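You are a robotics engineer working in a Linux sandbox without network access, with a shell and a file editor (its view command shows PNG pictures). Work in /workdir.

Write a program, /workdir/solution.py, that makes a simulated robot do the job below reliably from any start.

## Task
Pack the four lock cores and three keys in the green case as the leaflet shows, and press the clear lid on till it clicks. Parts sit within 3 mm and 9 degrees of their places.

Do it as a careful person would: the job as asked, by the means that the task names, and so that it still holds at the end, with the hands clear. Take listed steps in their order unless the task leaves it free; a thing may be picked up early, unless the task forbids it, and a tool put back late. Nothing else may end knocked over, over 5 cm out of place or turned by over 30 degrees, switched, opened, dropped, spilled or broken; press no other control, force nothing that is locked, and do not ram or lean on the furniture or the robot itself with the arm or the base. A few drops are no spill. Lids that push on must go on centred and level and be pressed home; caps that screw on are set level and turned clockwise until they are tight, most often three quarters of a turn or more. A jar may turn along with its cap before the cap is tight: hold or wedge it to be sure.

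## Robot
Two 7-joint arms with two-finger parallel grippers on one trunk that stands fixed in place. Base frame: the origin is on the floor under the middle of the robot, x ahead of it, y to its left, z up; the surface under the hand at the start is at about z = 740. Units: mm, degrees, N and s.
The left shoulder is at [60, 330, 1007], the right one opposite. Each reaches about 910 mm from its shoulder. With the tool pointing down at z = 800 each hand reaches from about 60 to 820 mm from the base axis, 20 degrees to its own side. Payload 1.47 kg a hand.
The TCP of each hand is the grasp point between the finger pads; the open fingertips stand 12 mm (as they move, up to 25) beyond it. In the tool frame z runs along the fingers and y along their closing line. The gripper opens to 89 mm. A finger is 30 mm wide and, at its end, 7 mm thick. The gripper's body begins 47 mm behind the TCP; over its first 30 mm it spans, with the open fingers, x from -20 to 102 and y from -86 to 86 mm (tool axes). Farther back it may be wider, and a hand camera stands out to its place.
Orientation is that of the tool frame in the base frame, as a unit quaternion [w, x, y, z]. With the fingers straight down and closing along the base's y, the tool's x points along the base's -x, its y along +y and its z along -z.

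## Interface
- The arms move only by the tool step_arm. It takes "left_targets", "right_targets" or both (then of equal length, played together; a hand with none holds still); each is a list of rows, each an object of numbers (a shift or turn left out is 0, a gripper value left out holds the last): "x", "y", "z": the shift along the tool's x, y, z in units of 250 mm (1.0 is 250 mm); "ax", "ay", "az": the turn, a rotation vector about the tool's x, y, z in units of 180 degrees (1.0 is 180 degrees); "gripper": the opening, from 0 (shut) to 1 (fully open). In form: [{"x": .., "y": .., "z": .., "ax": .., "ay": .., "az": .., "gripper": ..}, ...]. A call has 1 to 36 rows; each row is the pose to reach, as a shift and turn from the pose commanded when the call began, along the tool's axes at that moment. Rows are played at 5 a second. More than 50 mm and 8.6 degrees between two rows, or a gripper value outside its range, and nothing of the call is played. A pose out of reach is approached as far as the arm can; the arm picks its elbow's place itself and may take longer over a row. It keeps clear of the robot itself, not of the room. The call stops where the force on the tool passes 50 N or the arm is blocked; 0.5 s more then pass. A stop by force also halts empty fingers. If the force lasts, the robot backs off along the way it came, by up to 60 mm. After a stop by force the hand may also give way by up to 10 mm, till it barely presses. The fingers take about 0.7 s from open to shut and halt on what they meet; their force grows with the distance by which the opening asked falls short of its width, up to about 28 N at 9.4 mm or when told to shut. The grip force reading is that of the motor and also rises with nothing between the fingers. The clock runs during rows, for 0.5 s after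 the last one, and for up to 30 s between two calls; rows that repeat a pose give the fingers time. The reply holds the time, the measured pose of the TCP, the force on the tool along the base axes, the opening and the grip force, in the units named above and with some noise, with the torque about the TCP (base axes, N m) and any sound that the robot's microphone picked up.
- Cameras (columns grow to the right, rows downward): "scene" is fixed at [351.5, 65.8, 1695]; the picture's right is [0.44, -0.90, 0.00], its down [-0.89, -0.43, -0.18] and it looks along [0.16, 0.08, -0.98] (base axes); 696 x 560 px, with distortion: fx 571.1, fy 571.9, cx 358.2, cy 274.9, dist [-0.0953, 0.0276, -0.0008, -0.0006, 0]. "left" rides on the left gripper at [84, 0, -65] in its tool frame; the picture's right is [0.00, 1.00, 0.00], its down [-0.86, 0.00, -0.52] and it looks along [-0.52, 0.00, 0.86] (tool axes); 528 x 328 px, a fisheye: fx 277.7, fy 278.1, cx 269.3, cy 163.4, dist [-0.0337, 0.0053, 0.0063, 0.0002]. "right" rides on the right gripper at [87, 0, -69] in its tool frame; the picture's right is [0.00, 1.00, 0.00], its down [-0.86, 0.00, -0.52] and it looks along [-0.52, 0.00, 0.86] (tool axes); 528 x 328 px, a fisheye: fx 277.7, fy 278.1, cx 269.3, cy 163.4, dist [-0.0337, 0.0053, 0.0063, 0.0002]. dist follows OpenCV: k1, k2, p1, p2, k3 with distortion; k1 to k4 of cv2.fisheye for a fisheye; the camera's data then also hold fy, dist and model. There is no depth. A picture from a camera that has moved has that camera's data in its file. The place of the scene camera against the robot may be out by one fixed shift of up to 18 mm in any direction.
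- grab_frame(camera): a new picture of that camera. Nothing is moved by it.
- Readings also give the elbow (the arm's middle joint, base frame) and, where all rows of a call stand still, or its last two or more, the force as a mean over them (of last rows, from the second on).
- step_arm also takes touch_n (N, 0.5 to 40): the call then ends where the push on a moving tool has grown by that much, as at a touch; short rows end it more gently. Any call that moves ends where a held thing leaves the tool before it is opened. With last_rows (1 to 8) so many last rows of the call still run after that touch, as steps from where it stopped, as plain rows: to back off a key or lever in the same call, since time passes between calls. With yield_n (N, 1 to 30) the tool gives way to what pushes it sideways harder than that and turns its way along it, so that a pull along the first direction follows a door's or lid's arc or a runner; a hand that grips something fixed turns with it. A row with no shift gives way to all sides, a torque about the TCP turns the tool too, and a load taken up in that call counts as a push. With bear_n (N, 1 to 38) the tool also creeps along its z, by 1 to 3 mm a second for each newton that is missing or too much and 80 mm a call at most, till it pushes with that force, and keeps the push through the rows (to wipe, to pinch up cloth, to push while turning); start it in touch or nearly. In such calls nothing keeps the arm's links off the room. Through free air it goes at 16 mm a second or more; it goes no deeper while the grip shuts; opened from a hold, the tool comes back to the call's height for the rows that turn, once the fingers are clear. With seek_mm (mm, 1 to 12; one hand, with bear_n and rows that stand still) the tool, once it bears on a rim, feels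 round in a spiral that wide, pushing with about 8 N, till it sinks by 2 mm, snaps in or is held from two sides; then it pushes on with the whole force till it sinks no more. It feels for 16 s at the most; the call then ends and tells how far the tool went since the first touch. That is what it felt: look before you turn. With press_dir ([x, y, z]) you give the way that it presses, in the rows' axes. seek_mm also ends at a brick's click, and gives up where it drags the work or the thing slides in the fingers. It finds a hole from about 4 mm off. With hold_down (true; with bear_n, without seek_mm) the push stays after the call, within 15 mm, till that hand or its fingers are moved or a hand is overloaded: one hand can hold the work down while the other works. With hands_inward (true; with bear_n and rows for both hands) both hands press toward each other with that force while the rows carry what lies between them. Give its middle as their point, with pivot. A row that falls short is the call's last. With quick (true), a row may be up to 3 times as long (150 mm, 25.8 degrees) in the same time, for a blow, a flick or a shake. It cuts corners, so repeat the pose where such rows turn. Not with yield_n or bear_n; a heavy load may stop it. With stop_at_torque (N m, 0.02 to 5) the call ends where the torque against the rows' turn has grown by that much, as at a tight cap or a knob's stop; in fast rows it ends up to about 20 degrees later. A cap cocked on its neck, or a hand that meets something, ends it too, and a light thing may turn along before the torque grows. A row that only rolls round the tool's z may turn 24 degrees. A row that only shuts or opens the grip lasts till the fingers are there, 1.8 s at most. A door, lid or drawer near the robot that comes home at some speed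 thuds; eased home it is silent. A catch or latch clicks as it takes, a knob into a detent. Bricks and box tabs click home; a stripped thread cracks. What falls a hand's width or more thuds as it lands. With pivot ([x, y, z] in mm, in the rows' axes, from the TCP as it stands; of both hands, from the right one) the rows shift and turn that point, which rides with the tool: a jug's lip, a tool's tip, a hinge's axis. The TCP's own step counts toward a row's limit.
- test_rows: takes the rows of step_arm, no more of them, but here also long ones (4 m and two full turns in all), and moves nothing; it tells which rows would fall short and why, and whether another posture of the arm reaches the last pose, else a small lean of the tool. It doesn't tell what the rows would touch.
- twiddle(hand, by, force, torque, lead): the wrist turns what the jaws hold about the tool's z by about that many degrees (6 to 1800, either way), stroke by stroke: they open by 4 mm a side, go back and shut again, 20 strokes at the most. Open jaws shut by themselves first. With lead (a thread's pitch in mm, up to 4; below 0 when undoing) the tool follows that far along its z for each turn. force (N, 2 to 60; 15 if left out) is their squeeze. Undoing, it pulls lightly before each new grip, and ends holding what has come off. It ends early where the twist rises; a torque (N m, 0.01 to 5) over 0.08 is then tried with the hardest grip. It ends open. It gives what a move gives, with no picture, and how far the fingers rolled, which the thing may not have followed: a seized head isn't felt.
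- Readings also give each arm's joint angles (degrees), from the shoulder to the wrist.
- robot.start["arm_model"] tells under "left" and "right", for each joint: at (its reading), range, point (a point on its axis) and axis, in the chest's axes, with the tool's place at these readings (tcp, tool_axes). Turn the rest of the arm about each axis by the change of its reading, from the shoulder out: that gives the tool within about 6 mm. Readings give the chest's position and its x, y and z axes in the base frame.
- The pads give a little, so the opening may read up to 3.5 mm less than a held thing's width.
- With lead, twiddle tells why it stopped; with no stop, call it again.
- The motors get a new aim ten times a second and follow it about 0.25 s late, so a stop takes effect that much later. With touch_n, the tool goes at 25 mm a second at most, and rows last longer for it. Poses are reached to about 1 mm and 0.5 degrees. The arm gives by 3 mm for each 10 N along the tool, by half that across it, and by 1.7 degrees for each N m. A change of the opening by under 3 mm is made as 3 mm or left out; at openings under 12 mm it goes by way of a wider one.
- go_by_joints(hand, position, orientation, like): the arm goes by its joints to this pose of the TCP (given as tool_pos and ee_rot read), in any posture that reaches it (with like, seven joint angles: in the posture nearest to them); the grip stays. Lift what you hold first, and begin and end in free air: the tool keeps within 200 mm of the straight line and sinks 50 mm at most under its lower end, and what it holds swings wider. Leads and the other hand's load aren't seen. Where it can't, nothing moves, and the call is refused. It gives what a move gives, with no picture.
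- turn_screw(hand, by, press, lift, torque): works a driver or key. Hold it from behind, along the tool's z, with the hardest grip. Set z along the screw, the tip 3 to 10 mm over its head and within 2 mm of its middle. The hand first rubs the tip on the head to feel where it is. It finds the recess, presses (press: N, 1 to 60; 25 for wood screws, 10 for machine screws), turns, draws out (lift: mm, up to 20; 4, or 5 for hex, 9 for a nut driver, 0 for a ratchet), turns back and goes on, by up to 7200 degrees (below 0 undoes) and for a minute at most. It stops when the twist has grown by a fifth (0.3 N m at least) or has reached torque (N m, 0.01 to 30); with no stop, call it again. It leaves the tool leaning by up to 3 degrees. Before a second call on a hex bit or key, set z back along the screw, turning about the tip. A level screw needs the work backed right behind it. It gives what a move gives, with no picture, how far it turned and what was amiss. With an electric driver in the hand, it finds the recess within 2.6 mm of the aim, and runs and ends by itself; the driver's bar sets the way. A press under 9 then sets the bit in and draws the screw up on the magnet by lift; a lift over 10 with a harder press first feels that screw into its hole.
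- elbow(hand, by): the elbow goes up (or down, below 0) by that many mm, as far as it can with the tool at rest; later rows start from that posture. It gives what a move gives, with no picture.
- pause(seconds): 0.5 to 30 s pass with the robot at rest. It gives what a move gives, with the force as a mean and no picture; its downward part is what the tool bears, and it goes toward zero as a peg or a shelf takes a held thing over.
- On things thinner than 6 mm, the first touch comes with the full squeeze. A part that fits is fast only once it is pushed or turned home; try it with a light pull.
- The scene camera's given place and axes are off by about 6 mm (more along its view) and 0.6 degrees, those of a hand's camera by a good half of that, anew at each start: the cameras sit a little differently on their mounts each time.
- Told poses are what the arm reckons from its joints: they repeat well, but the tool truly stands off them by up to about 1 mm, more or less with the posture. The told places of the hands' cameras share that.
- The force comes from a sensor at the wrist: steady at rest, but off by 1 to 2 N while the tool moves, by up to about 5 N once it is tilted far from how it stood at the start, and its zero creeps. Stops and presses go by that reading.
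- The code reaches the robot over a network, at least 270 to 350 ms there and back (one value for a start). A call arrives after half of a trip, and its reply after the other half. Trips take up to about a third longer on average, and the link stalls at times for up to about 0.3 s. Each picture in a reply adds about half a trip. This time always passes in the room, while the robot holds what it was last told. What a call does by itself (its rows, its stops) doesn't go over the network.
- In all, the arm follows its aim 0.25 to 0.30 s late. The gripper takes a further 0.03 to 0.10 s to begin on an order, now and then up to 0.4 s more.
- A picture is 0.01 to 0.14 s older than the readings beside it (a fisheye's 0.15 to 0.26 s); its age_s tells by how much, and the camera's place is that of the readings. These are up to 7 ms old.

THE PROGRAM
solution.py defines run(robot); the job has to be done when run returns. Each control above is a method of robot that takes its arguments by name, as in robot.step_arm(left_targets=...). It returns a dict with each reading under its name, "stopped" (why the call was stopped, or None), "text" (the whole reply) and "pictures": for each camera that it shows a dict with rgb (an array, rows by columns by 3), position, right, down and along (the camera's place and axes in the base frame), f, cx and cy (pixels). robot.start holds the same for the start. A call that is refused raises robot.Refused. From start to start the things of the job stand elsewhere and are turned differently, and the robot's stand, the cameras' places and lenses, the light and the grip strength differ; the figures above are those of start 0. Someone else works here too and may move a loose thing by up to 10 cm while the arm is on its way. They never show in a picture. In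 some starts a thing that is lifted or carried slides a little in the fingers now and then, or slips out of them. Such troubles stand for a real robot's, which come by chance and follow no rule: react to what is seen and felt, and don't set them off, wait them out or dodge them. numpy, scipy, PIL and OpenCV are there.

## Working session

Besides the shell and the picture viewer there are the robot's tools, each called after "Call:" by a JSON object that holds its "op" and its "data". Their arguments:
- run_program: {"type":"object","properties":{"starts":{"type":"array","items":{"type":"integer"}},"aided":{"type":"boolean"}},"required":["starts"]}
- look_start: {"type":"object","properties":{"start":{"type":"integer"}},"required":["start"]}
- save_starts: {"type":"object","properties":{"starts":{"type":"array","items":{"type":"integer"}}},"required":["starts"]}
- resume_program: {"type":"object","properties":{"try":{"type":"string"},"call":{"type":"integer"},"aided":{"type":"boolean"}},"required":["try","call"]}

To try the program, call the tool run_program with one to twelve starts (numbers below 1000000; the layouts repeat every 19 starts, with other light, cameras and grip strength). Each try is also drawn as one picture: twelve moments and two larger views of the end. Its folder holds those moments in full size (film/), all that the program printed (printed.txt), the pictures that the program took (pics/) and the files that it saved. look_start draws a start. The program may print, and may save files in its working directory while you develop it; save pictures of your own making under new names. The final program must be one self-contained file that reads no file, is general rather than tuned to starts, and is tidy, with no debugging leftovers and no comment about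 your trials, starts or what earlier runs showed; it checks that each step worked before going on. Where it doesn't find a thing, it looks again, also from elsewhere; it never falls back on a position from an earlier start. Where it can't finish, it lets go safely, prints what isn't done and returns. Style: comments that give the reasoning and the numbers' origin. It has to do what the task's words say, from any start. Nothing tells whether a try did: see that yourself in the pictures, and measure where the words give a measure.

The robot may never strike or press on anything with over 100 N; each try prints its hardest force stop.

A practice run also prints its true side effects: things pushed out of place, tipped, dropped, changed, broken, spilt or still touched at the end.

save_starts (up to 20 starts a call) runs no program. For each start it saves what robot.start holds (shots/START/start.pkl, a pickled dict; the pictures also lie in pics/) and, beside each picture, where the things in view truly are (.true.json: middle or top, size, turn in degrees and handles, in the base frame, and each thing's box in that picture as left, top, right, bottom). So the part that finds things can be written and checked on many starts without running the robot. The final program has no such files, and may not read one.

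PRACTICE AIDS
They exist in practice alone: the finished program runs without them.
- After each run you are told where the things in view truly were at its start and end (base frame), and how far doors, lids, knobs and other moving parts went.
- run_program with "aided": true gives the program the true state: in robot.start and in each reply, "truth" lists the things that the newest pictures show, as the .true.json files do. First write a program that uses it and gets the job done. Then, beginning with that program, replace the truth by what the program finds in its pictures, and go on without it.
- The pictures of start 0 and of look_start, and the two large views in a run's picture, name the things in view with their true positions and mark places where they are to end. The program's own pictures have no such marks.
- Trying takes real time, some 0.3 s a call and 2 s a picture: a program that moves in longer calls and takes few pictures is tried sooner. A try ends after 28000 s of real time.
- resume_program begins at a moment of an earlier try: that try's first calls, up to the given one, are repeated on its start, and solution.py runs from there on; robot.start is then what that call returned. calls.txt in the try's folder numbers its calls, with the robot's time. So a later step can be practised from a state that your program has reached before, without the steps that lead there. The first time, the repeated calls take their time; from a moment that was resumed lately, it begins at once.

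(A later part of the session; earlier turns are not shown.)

View /workdir/v/sheet6.png

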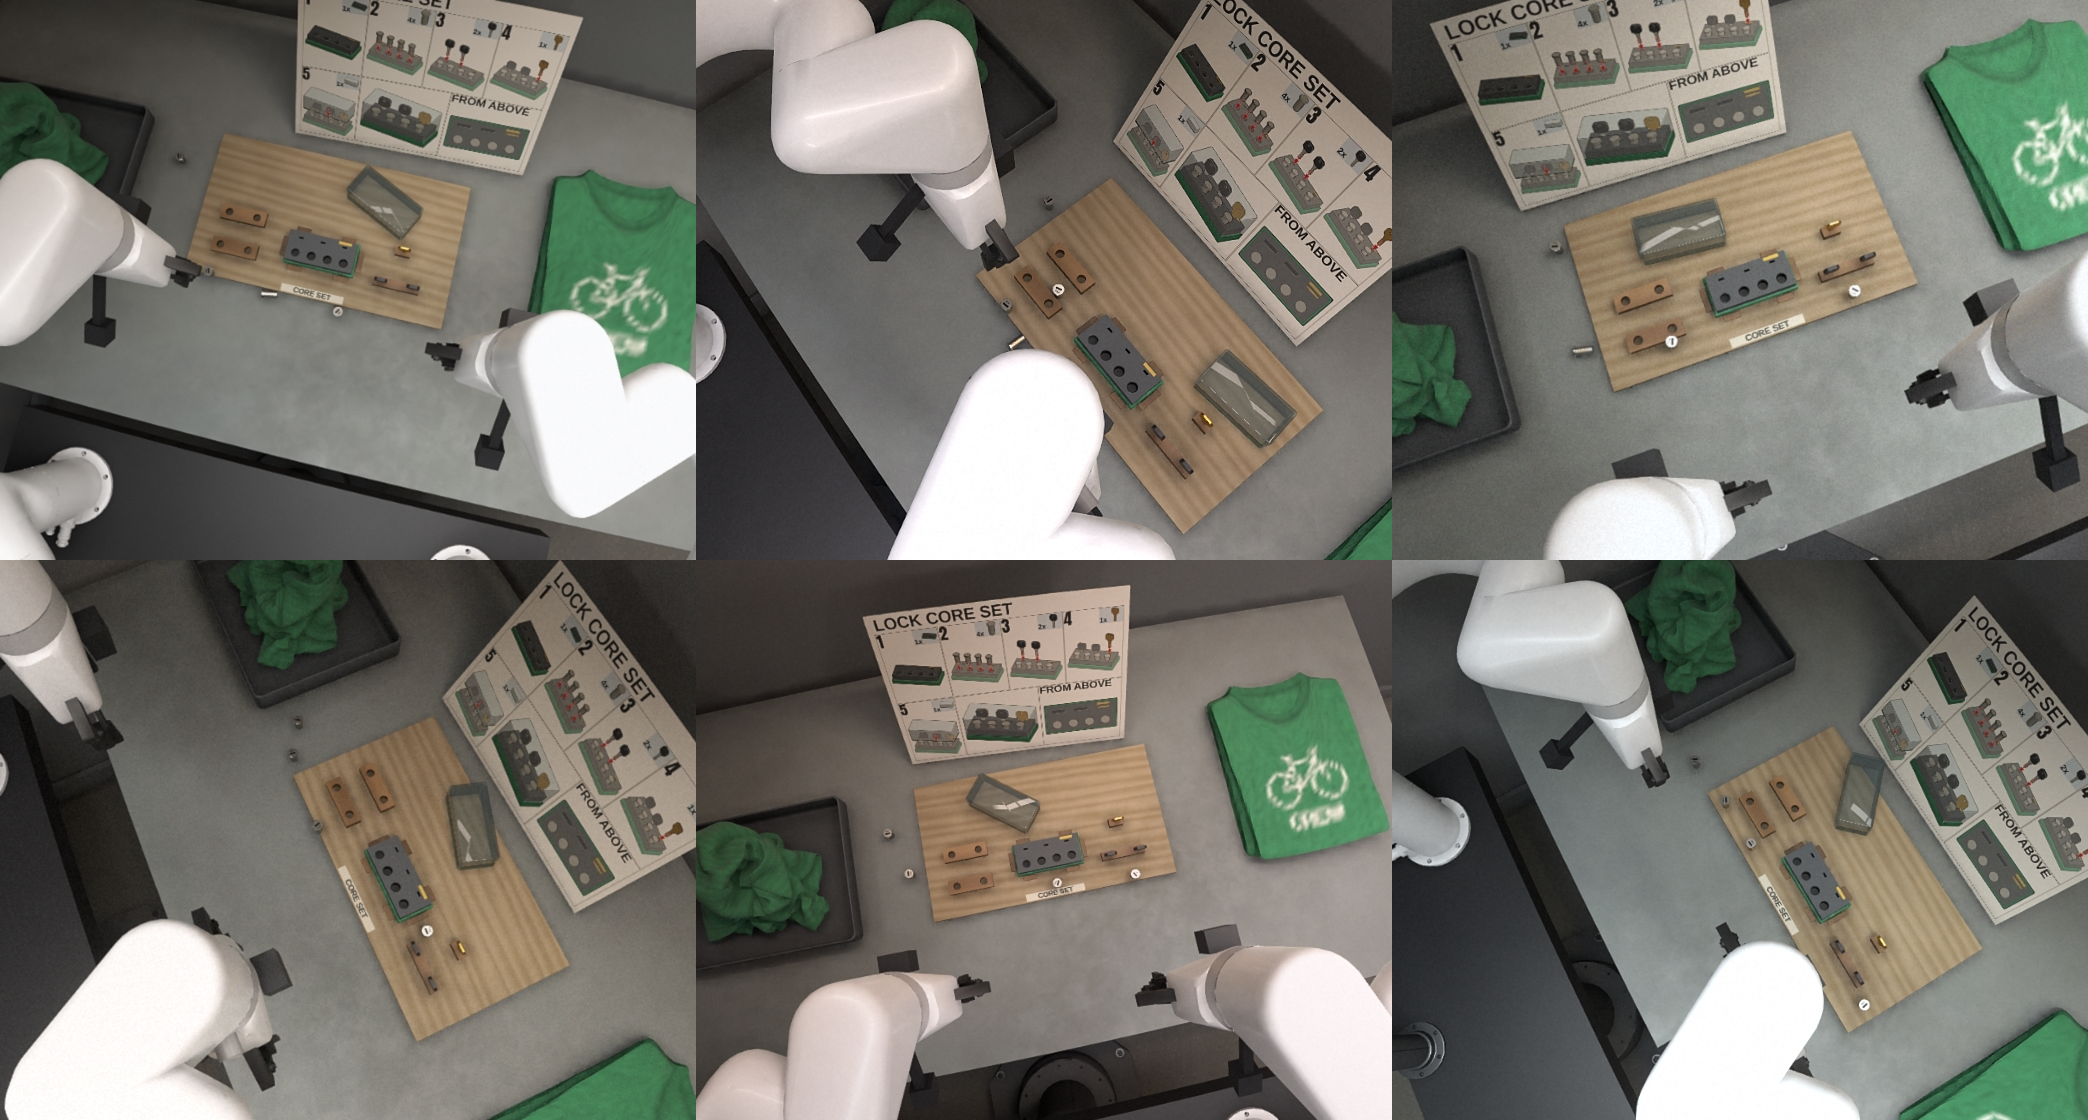

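View /workdir/v/sheet12.png

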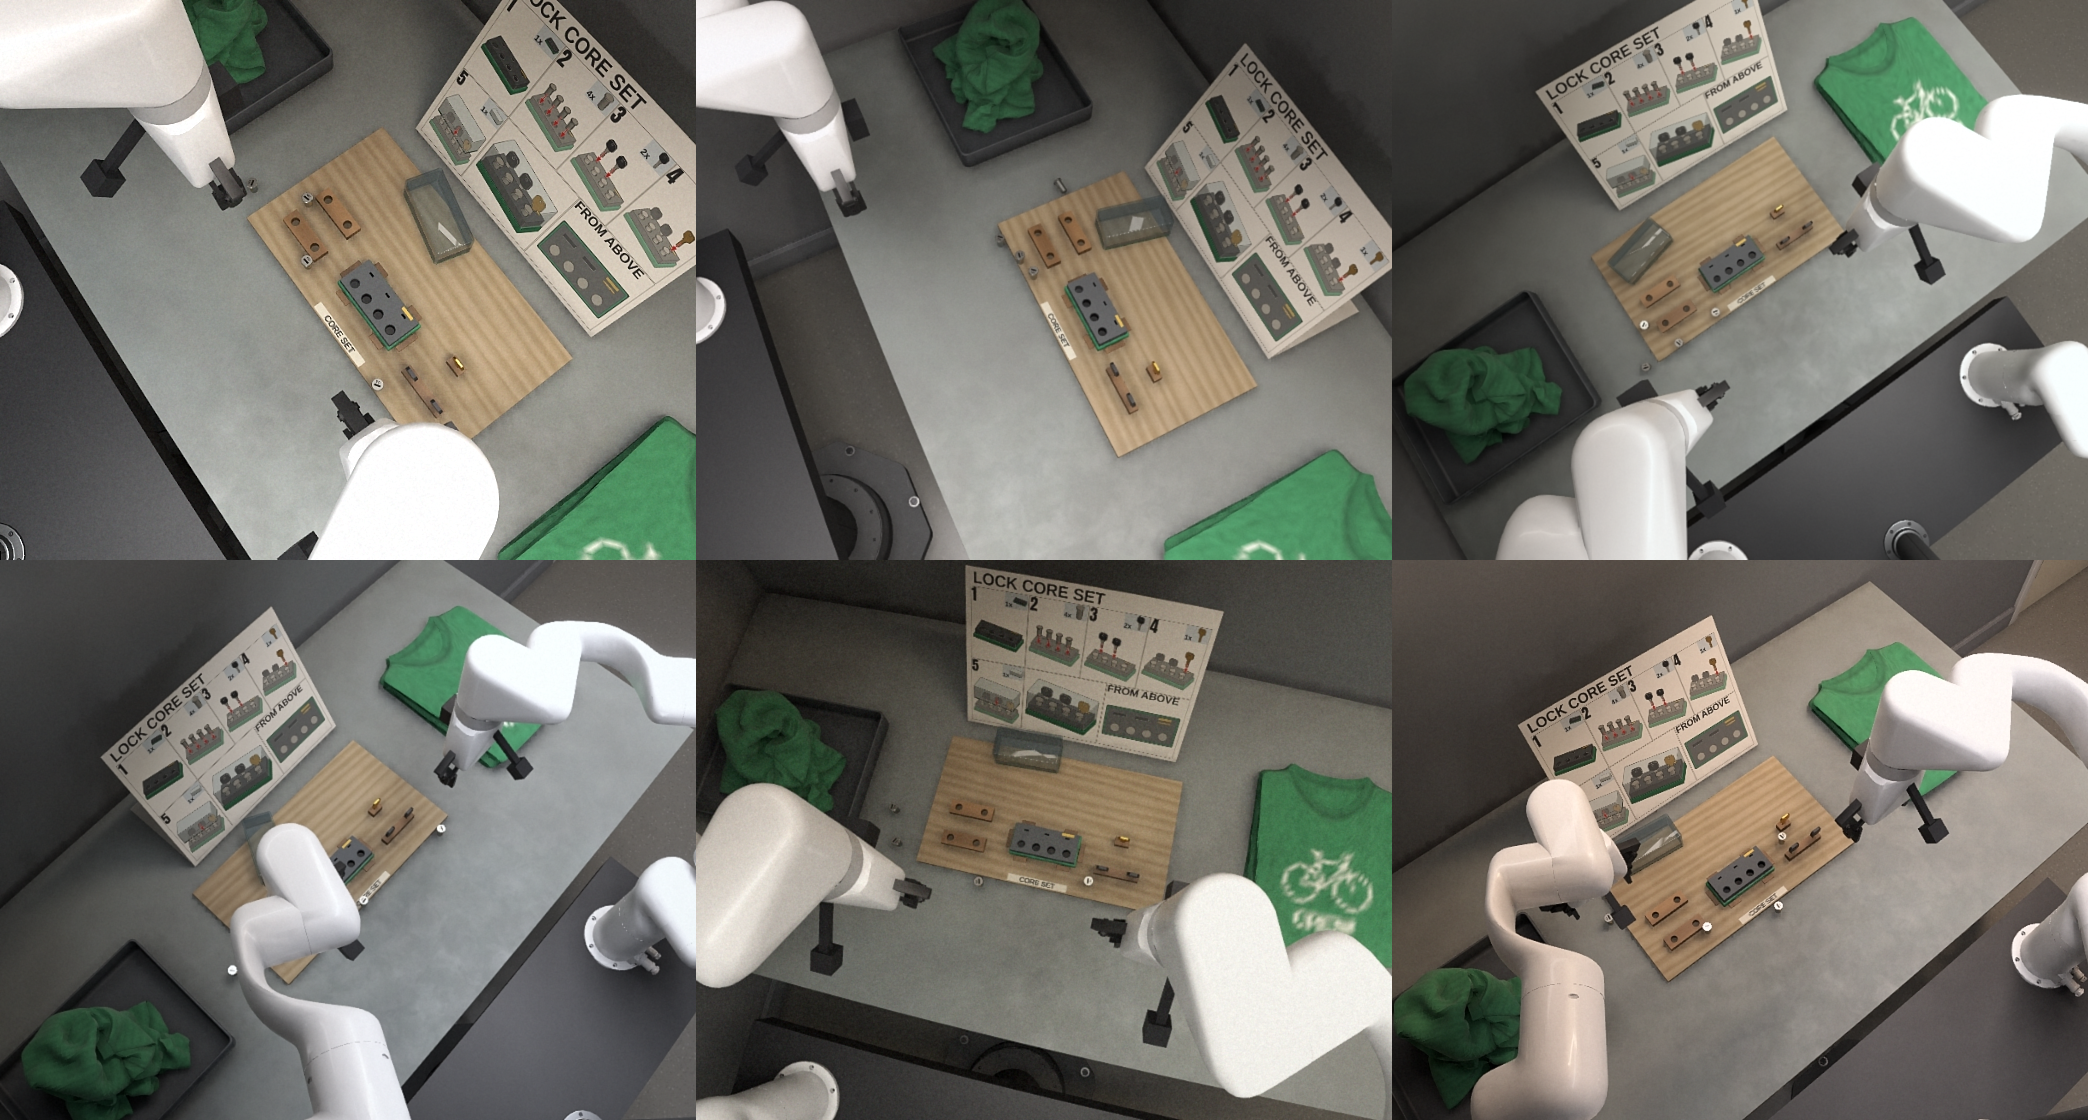

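Call:
{"op": "look_start", "data": {"start": 1}}

```text
clock: 0.0
left_tool_pos: [432.6, 164.5, 1025.0]
left_ee_rot: [0.0, 0.0, 1.0, 0.0]
left_force: [0.0, 0.0, 0.0]
left_moment: [0.0, 0.0, 0.0]
left_gripper_width: 88.9
left_finger_force: 0.0
left_joint angles: [39.5, -14.0, -14.0, 121.6, -3.5, 72.1, -153.0]
left_elbow: [50.9, 354.0, 1304.0]
right_tool_pos: [434.1, -161.9, 1005.3]
right_ee_rot: [0.0, 0.001, 1.0, 0.0]
right_force: [0.0, 0.0, 0.0]
right_moment: [0.0, 0.0, 0.0]
right_gripper_width: 88.9
right_finger_force: 0.1
right_joint angles: [83.0, -21.8, -51.5, 123.4, -17.9, 71.4, -140.4]
right_elbow: [90.9, -413.0, 1290.8]
chest position: [0.0, 0.0, 1007.0]
chest axes: [[1.0, 0.0004, 0.0], [-0.0004, 1.0, 0.0], [0.0, 0.0, 1.0]]
pictures: runs/002_start1/pics/000_scene.png, runs/002_start1/pics/000_right.png, runs/002_start1/pics/000_left.png
```

View /workdir/runs/002_start1/pics/000_scene.png

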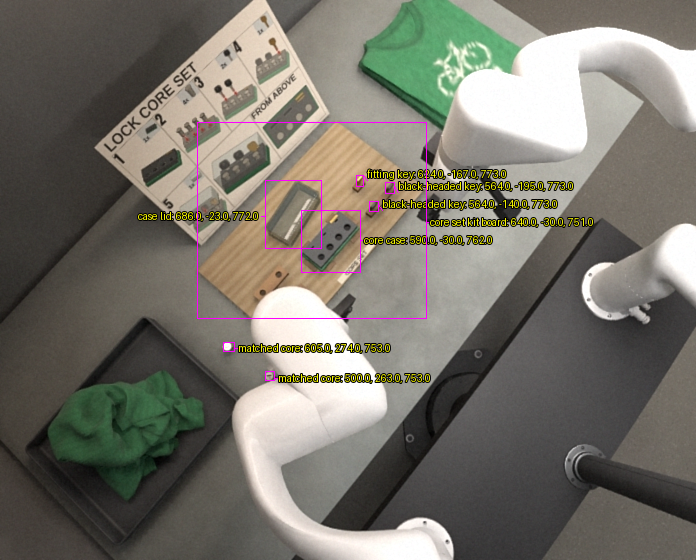

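```bash
mkdir -p /workdir/dev; cd /workdir; cat > dev/base.py <<'EOF'
import numpy as np, cv2, pickle, time, os
from scipy.spatial.transform import Rotation as Rot

def rot(axis, deg):
    a=np.array(axis,float); return Rot.from_rotvec(a/np.linalg.norm(a)*np.radians(deg)).as_matrix()
DOWN=np.diag([-1.,1,-1])
def tool(yaw=0,pitch=0):
    # pitch>0: fingers point forward (camera side goes down)
    return rot([0,0,1],yaw)@rot([0,1,0],-pitch)@DOWN
class Arm:
    def __init__(s,robot,hand):
        s.r=robot; s.h=hand; s.take(robot.start)
    def take(s,d):
        s.d=d
        if s.h+'_tool_pos' in d:
            s.p=np.array(d[s.h+'_tool_pos'],float); q=d[s.h+'_ee_rot']; s.R=Rot.from_quat([q[1],q[2],q[3],q[0]]).as_matrix()
        return d
    def rows(s,p,R,grip=None,step=45,turn=8):
        d=s.R.T@(np.array(p,float)-s.p); rv=Rot.from_matrix(s.R.T@R).as_rotvec()
        n=max(1,int(np.ceil(max(np.linalg.norm(d)/step,np.degrees(np.linalg.norm(rv))/turn))))
        out=[]
        for i in range(1,n+1):
            t=i/n; row=dict(zip(['x','y','z','ax','ay','az'],map(float,np.r_[d*t/250,rv*t/np.pi])))
            if grip is not None: row['gripper']=grip
            out.append(row)
        return out
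    def go(s,p,R=None,grip=None,step=45,turn=8,**k):
        R=s.R if R is None else R
        while True:
            rows=s.rows(p,R,grip,step,turn)
            d=s.take(s.r.step_arm(**{s.h+'_targets':rows[:36]},**k))
            if len(rows)<=36 or d['stopped']: return d
    def grip(s,g):
        return s.take(s.r.step_arm(**{s.h+'_targets':[{'gripper':g}]}))
    def snap(s,name,cam=None):
        d=s.r.grab_frame(camera=cam or s.h)
        pic=d['pictures'][cam or s.h]
        pickle.dump(dict(pic=pic,p=s.p,R=s.R,d={k:v for k,v in d.items() if k!='pictures'}),open(name+'.pkl','wb'))
        return pic
EOF
cat > dev/e1.py <<'EOF'
def run(robot):
    print(os.getcwd(), os.path.exists('/workdir/dev/base.py'))
    L=Arm(robot,'left'); R=Arm(robot,'right')
    t=time.time()
    d=R.go([540,-60,900],tool())
    print(time.time()-t, d['text'], list(d['pictures']), list(d))
    t=time.time(); d=robot.grab_frame(camera='right'); print(time.time()-t,d['text'],list(d))
    R.snap('a0')
    R.go([540,70,900],tool()); R.snap('a1')
    R.go([545,70,820],tool()); R.snap('a2')
    R.go([545,70,810],tool(),grip=0.3); R.snap('a3')
    R.go([545,70,810],tool(),grip=0.0); R.grip(0.0); R.snap('a4')
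    R.go([545,70,840],tool(),grip=1.0)
    R.go([520,-67,830],tool()); R.snap('a5')
    R.go([575,-67,830],tool()); R.snap('a6')
    R.go([640,25,850],tool()); R.snap('a7')
    R.go([680,-50,900],tool(0,25)); R.snap('a8')
    R.go([690,50,900],tool(0,25)); R.snap('a9')
    R.go([690,50,960],tool(0,25)); R.snap('a10')
    R.go([690,150,960],tool(0,25)); R.snap('a11')
    R.go([480,90,900],tool(0,0))
    R.go([483,90,810],tool(0,0)); R.snap('a12')
    R.go([480,-200,950],tool(0,0))
    L.take(R.d)
    L.go([551,319,900],tool()); L.snap('b0')
    L.go([551,319,790],tool()); L.snap('b1')
    L.go([551,319,830],tool());
    L.go([472,255,810],tool()); L.snap('b2')
    L.go([540,210,810],tool()); L.snap('b3')
    L.go([540,210,950],tool()); L.snap('b4')
    print(L.d['text'])
EOF
cat dev/base.py dev/e1.py > solution.py
```

```text
(no output)
```

Call:
{"op": "run_program", "data": {"starts": [0], "aided": true}}

```text
start 0: the program ran to its end; ended at 48 s after 42 calls; force stops 0; side effects: none; picture: runs/003_start0/film.png
truly, at the start (base frame, mm): matched core middle [477.0, 283.0, 762.0], turned 47.0 degrees; matched core middle [467.0, 228.0, 762.0], turned 121.0 degrees; matched core middle [551.0, 319.0, 747.0], turned -3.0 degrees; matched core middle [483.0, 90.0, 762.0], turned -57.0 degrees; black-headed key middle [514.0, -40.0, 773.0], turned -90.0 degrees; black-headed key middle [514.0, -95.0, 773.0], turned -90.0 degrees; fitting key middle [574.0, -67.0, 773.0], turned -90.0 degrees; case lid middle [643.0, 25.0, 772.0], turned -89.0 degrees; green crew t-shirt middle [594.0, 609.0, 797.0], its own corners (two of the hem, then the upper outer ends) [[503.0, 645.0, 746.0], [542.0, 615.0, 745.0], [487.0, 520.0, 754.0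], [505.0, 580.0, 745.0]], the middle of its top edge [632.0, 604.0, 841.0], 11% lying open; shirt basket middle [590.0, 610.0, 762.0], turned 90.0 degrees; core case middle [540.0, 70.0, 762.0], turned -90.0 degrees; core set kit board middle [590.0, 70.0, 751.0], turned -90.0 degrees; folded green t-shirt middle [624.0, -444.0, 769.0], turned -89.0 degrees
truly, at the end (base frame, mm): matched core middle [477.0, 283.0, 762.0], turned 47.0 degrees; matched core middle [467.0, 228.0, 762.0], turned 121.0 degrees; matched core middle [551.0, 319.0, 747.0], turned -3.0 degrees; matched core middle [483.0, 90.0, 762.0], turned -57.0 degrees; black-headed key middle [514.0, -40.0, 773.0], turned -90.0 degrees; black-headed key middle [514.0, -95.0, 773.0], turned -90.0 degrees; fitting key middle [574.0, -67.0, 773.0], turned -90.0 degrees; case lid middle [643.0, 25.0, 772.0], turned -89.0 degrees; core case middle [540.0, 70.0, 762.0], turned -90.0 degrees; core set kit board middle [590.0, 70.0, 751.0], turned -90.0 degrees; folded green t-shirt middle [624.0, -444.0, 769.0], turned -89.0 degrees; core set leaflet middle [848.0, 103.0, 873.0], turned -89.0 degrees; folded green t-shirt middle [641.0, -439.0, 749.0], turned -91.0 degrees; green crew t-shirt middle [594.0, 609.0, 797.0], its own corners (two of the hem, then the upper outer ends) [[503.0, 645.0, 746.0], [542.0, 615.0, 745.0], [487.0, 520.0, 754.0], [505.0, 580.0, 745.0]], the middle of its top edge [632.0, 604.0, 841.0], 11% lying open; shirt basket middle [590.0, 610.0, 762.0], turned 90.0 degrees
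/workdir/runs/003_start0 True
1.1446666717529297 clock: 1.9
left_tool_pos: [509.9, 415.5, 1001.8]
left_ee_rot: [0.0, 0.0, 1.0, 0.0]
left_force: [0.3, -0.2, -0.1]
left_moment: [0.03, 0.05, 0.0]
left_gripper_width: 88.8
left_finger_force: 0.1
left_joint angles: [-23.8, -3.5, 12.7, 115.0, 0.8, 68.4, 168.5]
left_elbow: [95.0, 333.0, 1303.0]
right_tool_pos: [539.9, -60.1, 899.4]
right_ee_rot: [0.0, 0.001, 1.0, -0.001]
right_force: [0.4, 0.0, -0.3]
right_moment: [0.0, 0.06, 0.0]
right_gripper_width: 88.8
right_finger_force: 0.1
right_joint angles: [27.1, 19.0, 2.5, 103.9, -1.0, 57.2, -149.9]
right_elbow: [188.0, -262.1, 1267.0]
right joints allow a turn about the tool's z of: [360.0, -30.0]
chest position: [-0.1, -0.0, 1007.0]
chest axes: [[1.0, 0.0001, 0.0], [-0.0001, 1.0, 0.0], [0.0, 0.0, 1.0]] [] ['stopped', 'text', 'clock', 'left_tool_pos', 'left_ee_rot', 'left_force', 'left_moment', 'left_gripper_width', 'left_finger_force', 'left_joint angles', 'left_elbow', 'right_tool_pos', 'right_ee_rot', 'right_force', 'right_moment', 'right_gripper_width', 'right_finger_force', 'right_joint angles', 'right_elbow', "right joints allow a turn about the tool's z of", 'chest position', 'chest axes', 'truth', 'pictures']
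0.8966522216796875 taken ['stopped', 'text', 'taken', 'truth', 'pictures']
clock: 47.6
left_tool_pos: [538.8, 209.9, 949.3]
left_ee_rot: [0.002, 0.0, 1.0, 0.002]
left_force: [-0.1, -0.3, 0.1]
left_moment: [0.04, 0.0, 0.0]
left_gripper_width: 88.8
left_finger_force: 0.1
left_joint angles: [88.1, 30.8, -85.7, 111.8, 33.0, 68.9, 170.1]
left_elbow: [117.1, 177.9, 1256.9]
right_tool_pos: [481.0, -199.4, 950.2]
right_ee_rot: [-0.002, 0.0, 1.0, 0.001]
right_force: [0.2, 0.5, -0.3]
right_moment: [-0.07, 0.03, -0.01]
right_gripper_width: 88.8
right_finger_force: 0.1
right_joint angles: [27.0, -4.3, -9.6, 124.6, -0.6, 59.9, -162.3]
right_elbow: [90.0, -324.1, 1303.1]
left joints allow a turn about the tool's z of: [360.0, -20.0]
chest position: [-0.1, -0.0, 1007.0]
chest axes: [[1.0, 0.0, 0.0], [0.0, 1.0, 0.0001], [0.0, -0.0001, 1.0]]
```

```bash
cd /workdir/runs/003_start0; ls . pics; cat calls.txt | head; cat > /workdir/dev/sheet.py <<'EOF'
import sys,pickle,cv2,numpy as np
out=sys.argv[1]; sc=float(sys.argv[2]); cols=int(sys.argv[3]); ims=[]
for f in sys.argv[4:]:
    im=pickle.load(open(f,'rb'))['pic']['rgb'][:,:,::-1].copy() if f.endswith('pkl') else cv2.imread(f)
    im=cv2.resize(im,None,fx=sc,fy=sc,interpolation=cv2.INTER_CUBIC)
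    cv2.putText(im,f.split('/')[-1],(5,15),0,0.5,(0,255,255),1); ims.append(im)
h=max(i.shape[0] for i in ims); w=max(i.shape[1] for i in ims)
W=np.zeros((h*((len(ims)+cols-1)//cols),w*cols,3),np.uint8)
for j,i in enumerate(ims): W[j//cols*h:j//cols*h+i.shape[0],j%cols*w:j%cols*w+i.shape[1]]=i
cv2.imwrite(out,W)
EOF
python3 ../../dev/sheet.py ../../v/s1.png 1.8 2 a1.pkl a2.pkl a3.pkl a4.pkl a5.pkl a6.pkl;python3 ../../dev/sheet.py ../../v/s2.png 1.8 2 a7.pkl a8.pkl a9.pkl a10.pkl a11.pkl a12.pkl; python3 ../../dev/sheet.py ../../v/s3.png 1.8 2 b0.pkl b1.pkl b2.pkl b3.pkl
```

```text
.:
a0.pkl
a1.pkl
a10.pkl
a11.pkl
a12.pkl
a2.pkl
a3.pkl
a4.pkl
a5.pkl
a6.pkl
a7.pkl
a8.pkl
a9.pkl
b0.pkl
b1.pkl
b2.pkl
b3.pkl
b4.pkl
calls.txt
film
film.png
pics
printed.txt
solution.py

pics:
000_left.json
000_left.png
000_right.json
000_right.png
000_scene.json
000_scene.png
002_right.json
002_right.png
003_right.json
003_right.png
005_right.json
005_right.png
008_right.json
008_right.png
010_right.json
010_right.png
014_right.json
014_right.png
017_right.json
017_right.png
020_right.json
020_right.png
022_right.json
022_right.png
025_right.json
025_right.png
027_right.json
027_right.png
029_right.json
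029_right.png
032_right.json
032_right.png
035_right.json
035_right.png
039_left.json
039_left.png
041_left.json
041_left.png
045_left.json
045_left.png
047_left.json
047_left.png
050_left.json
050_left.png
1 1.9 s step_arm
2 2.3 s grab_frame
3 2.9 s grab_frame
4 4.6 s step_arm
5 5.0 s grab_frame
6 6.5 s step_arm
7 6.8 s grab_frame
8 8.7 s step_arm
9 9.0 s grab_frame
10 10.4 s step_arm
```

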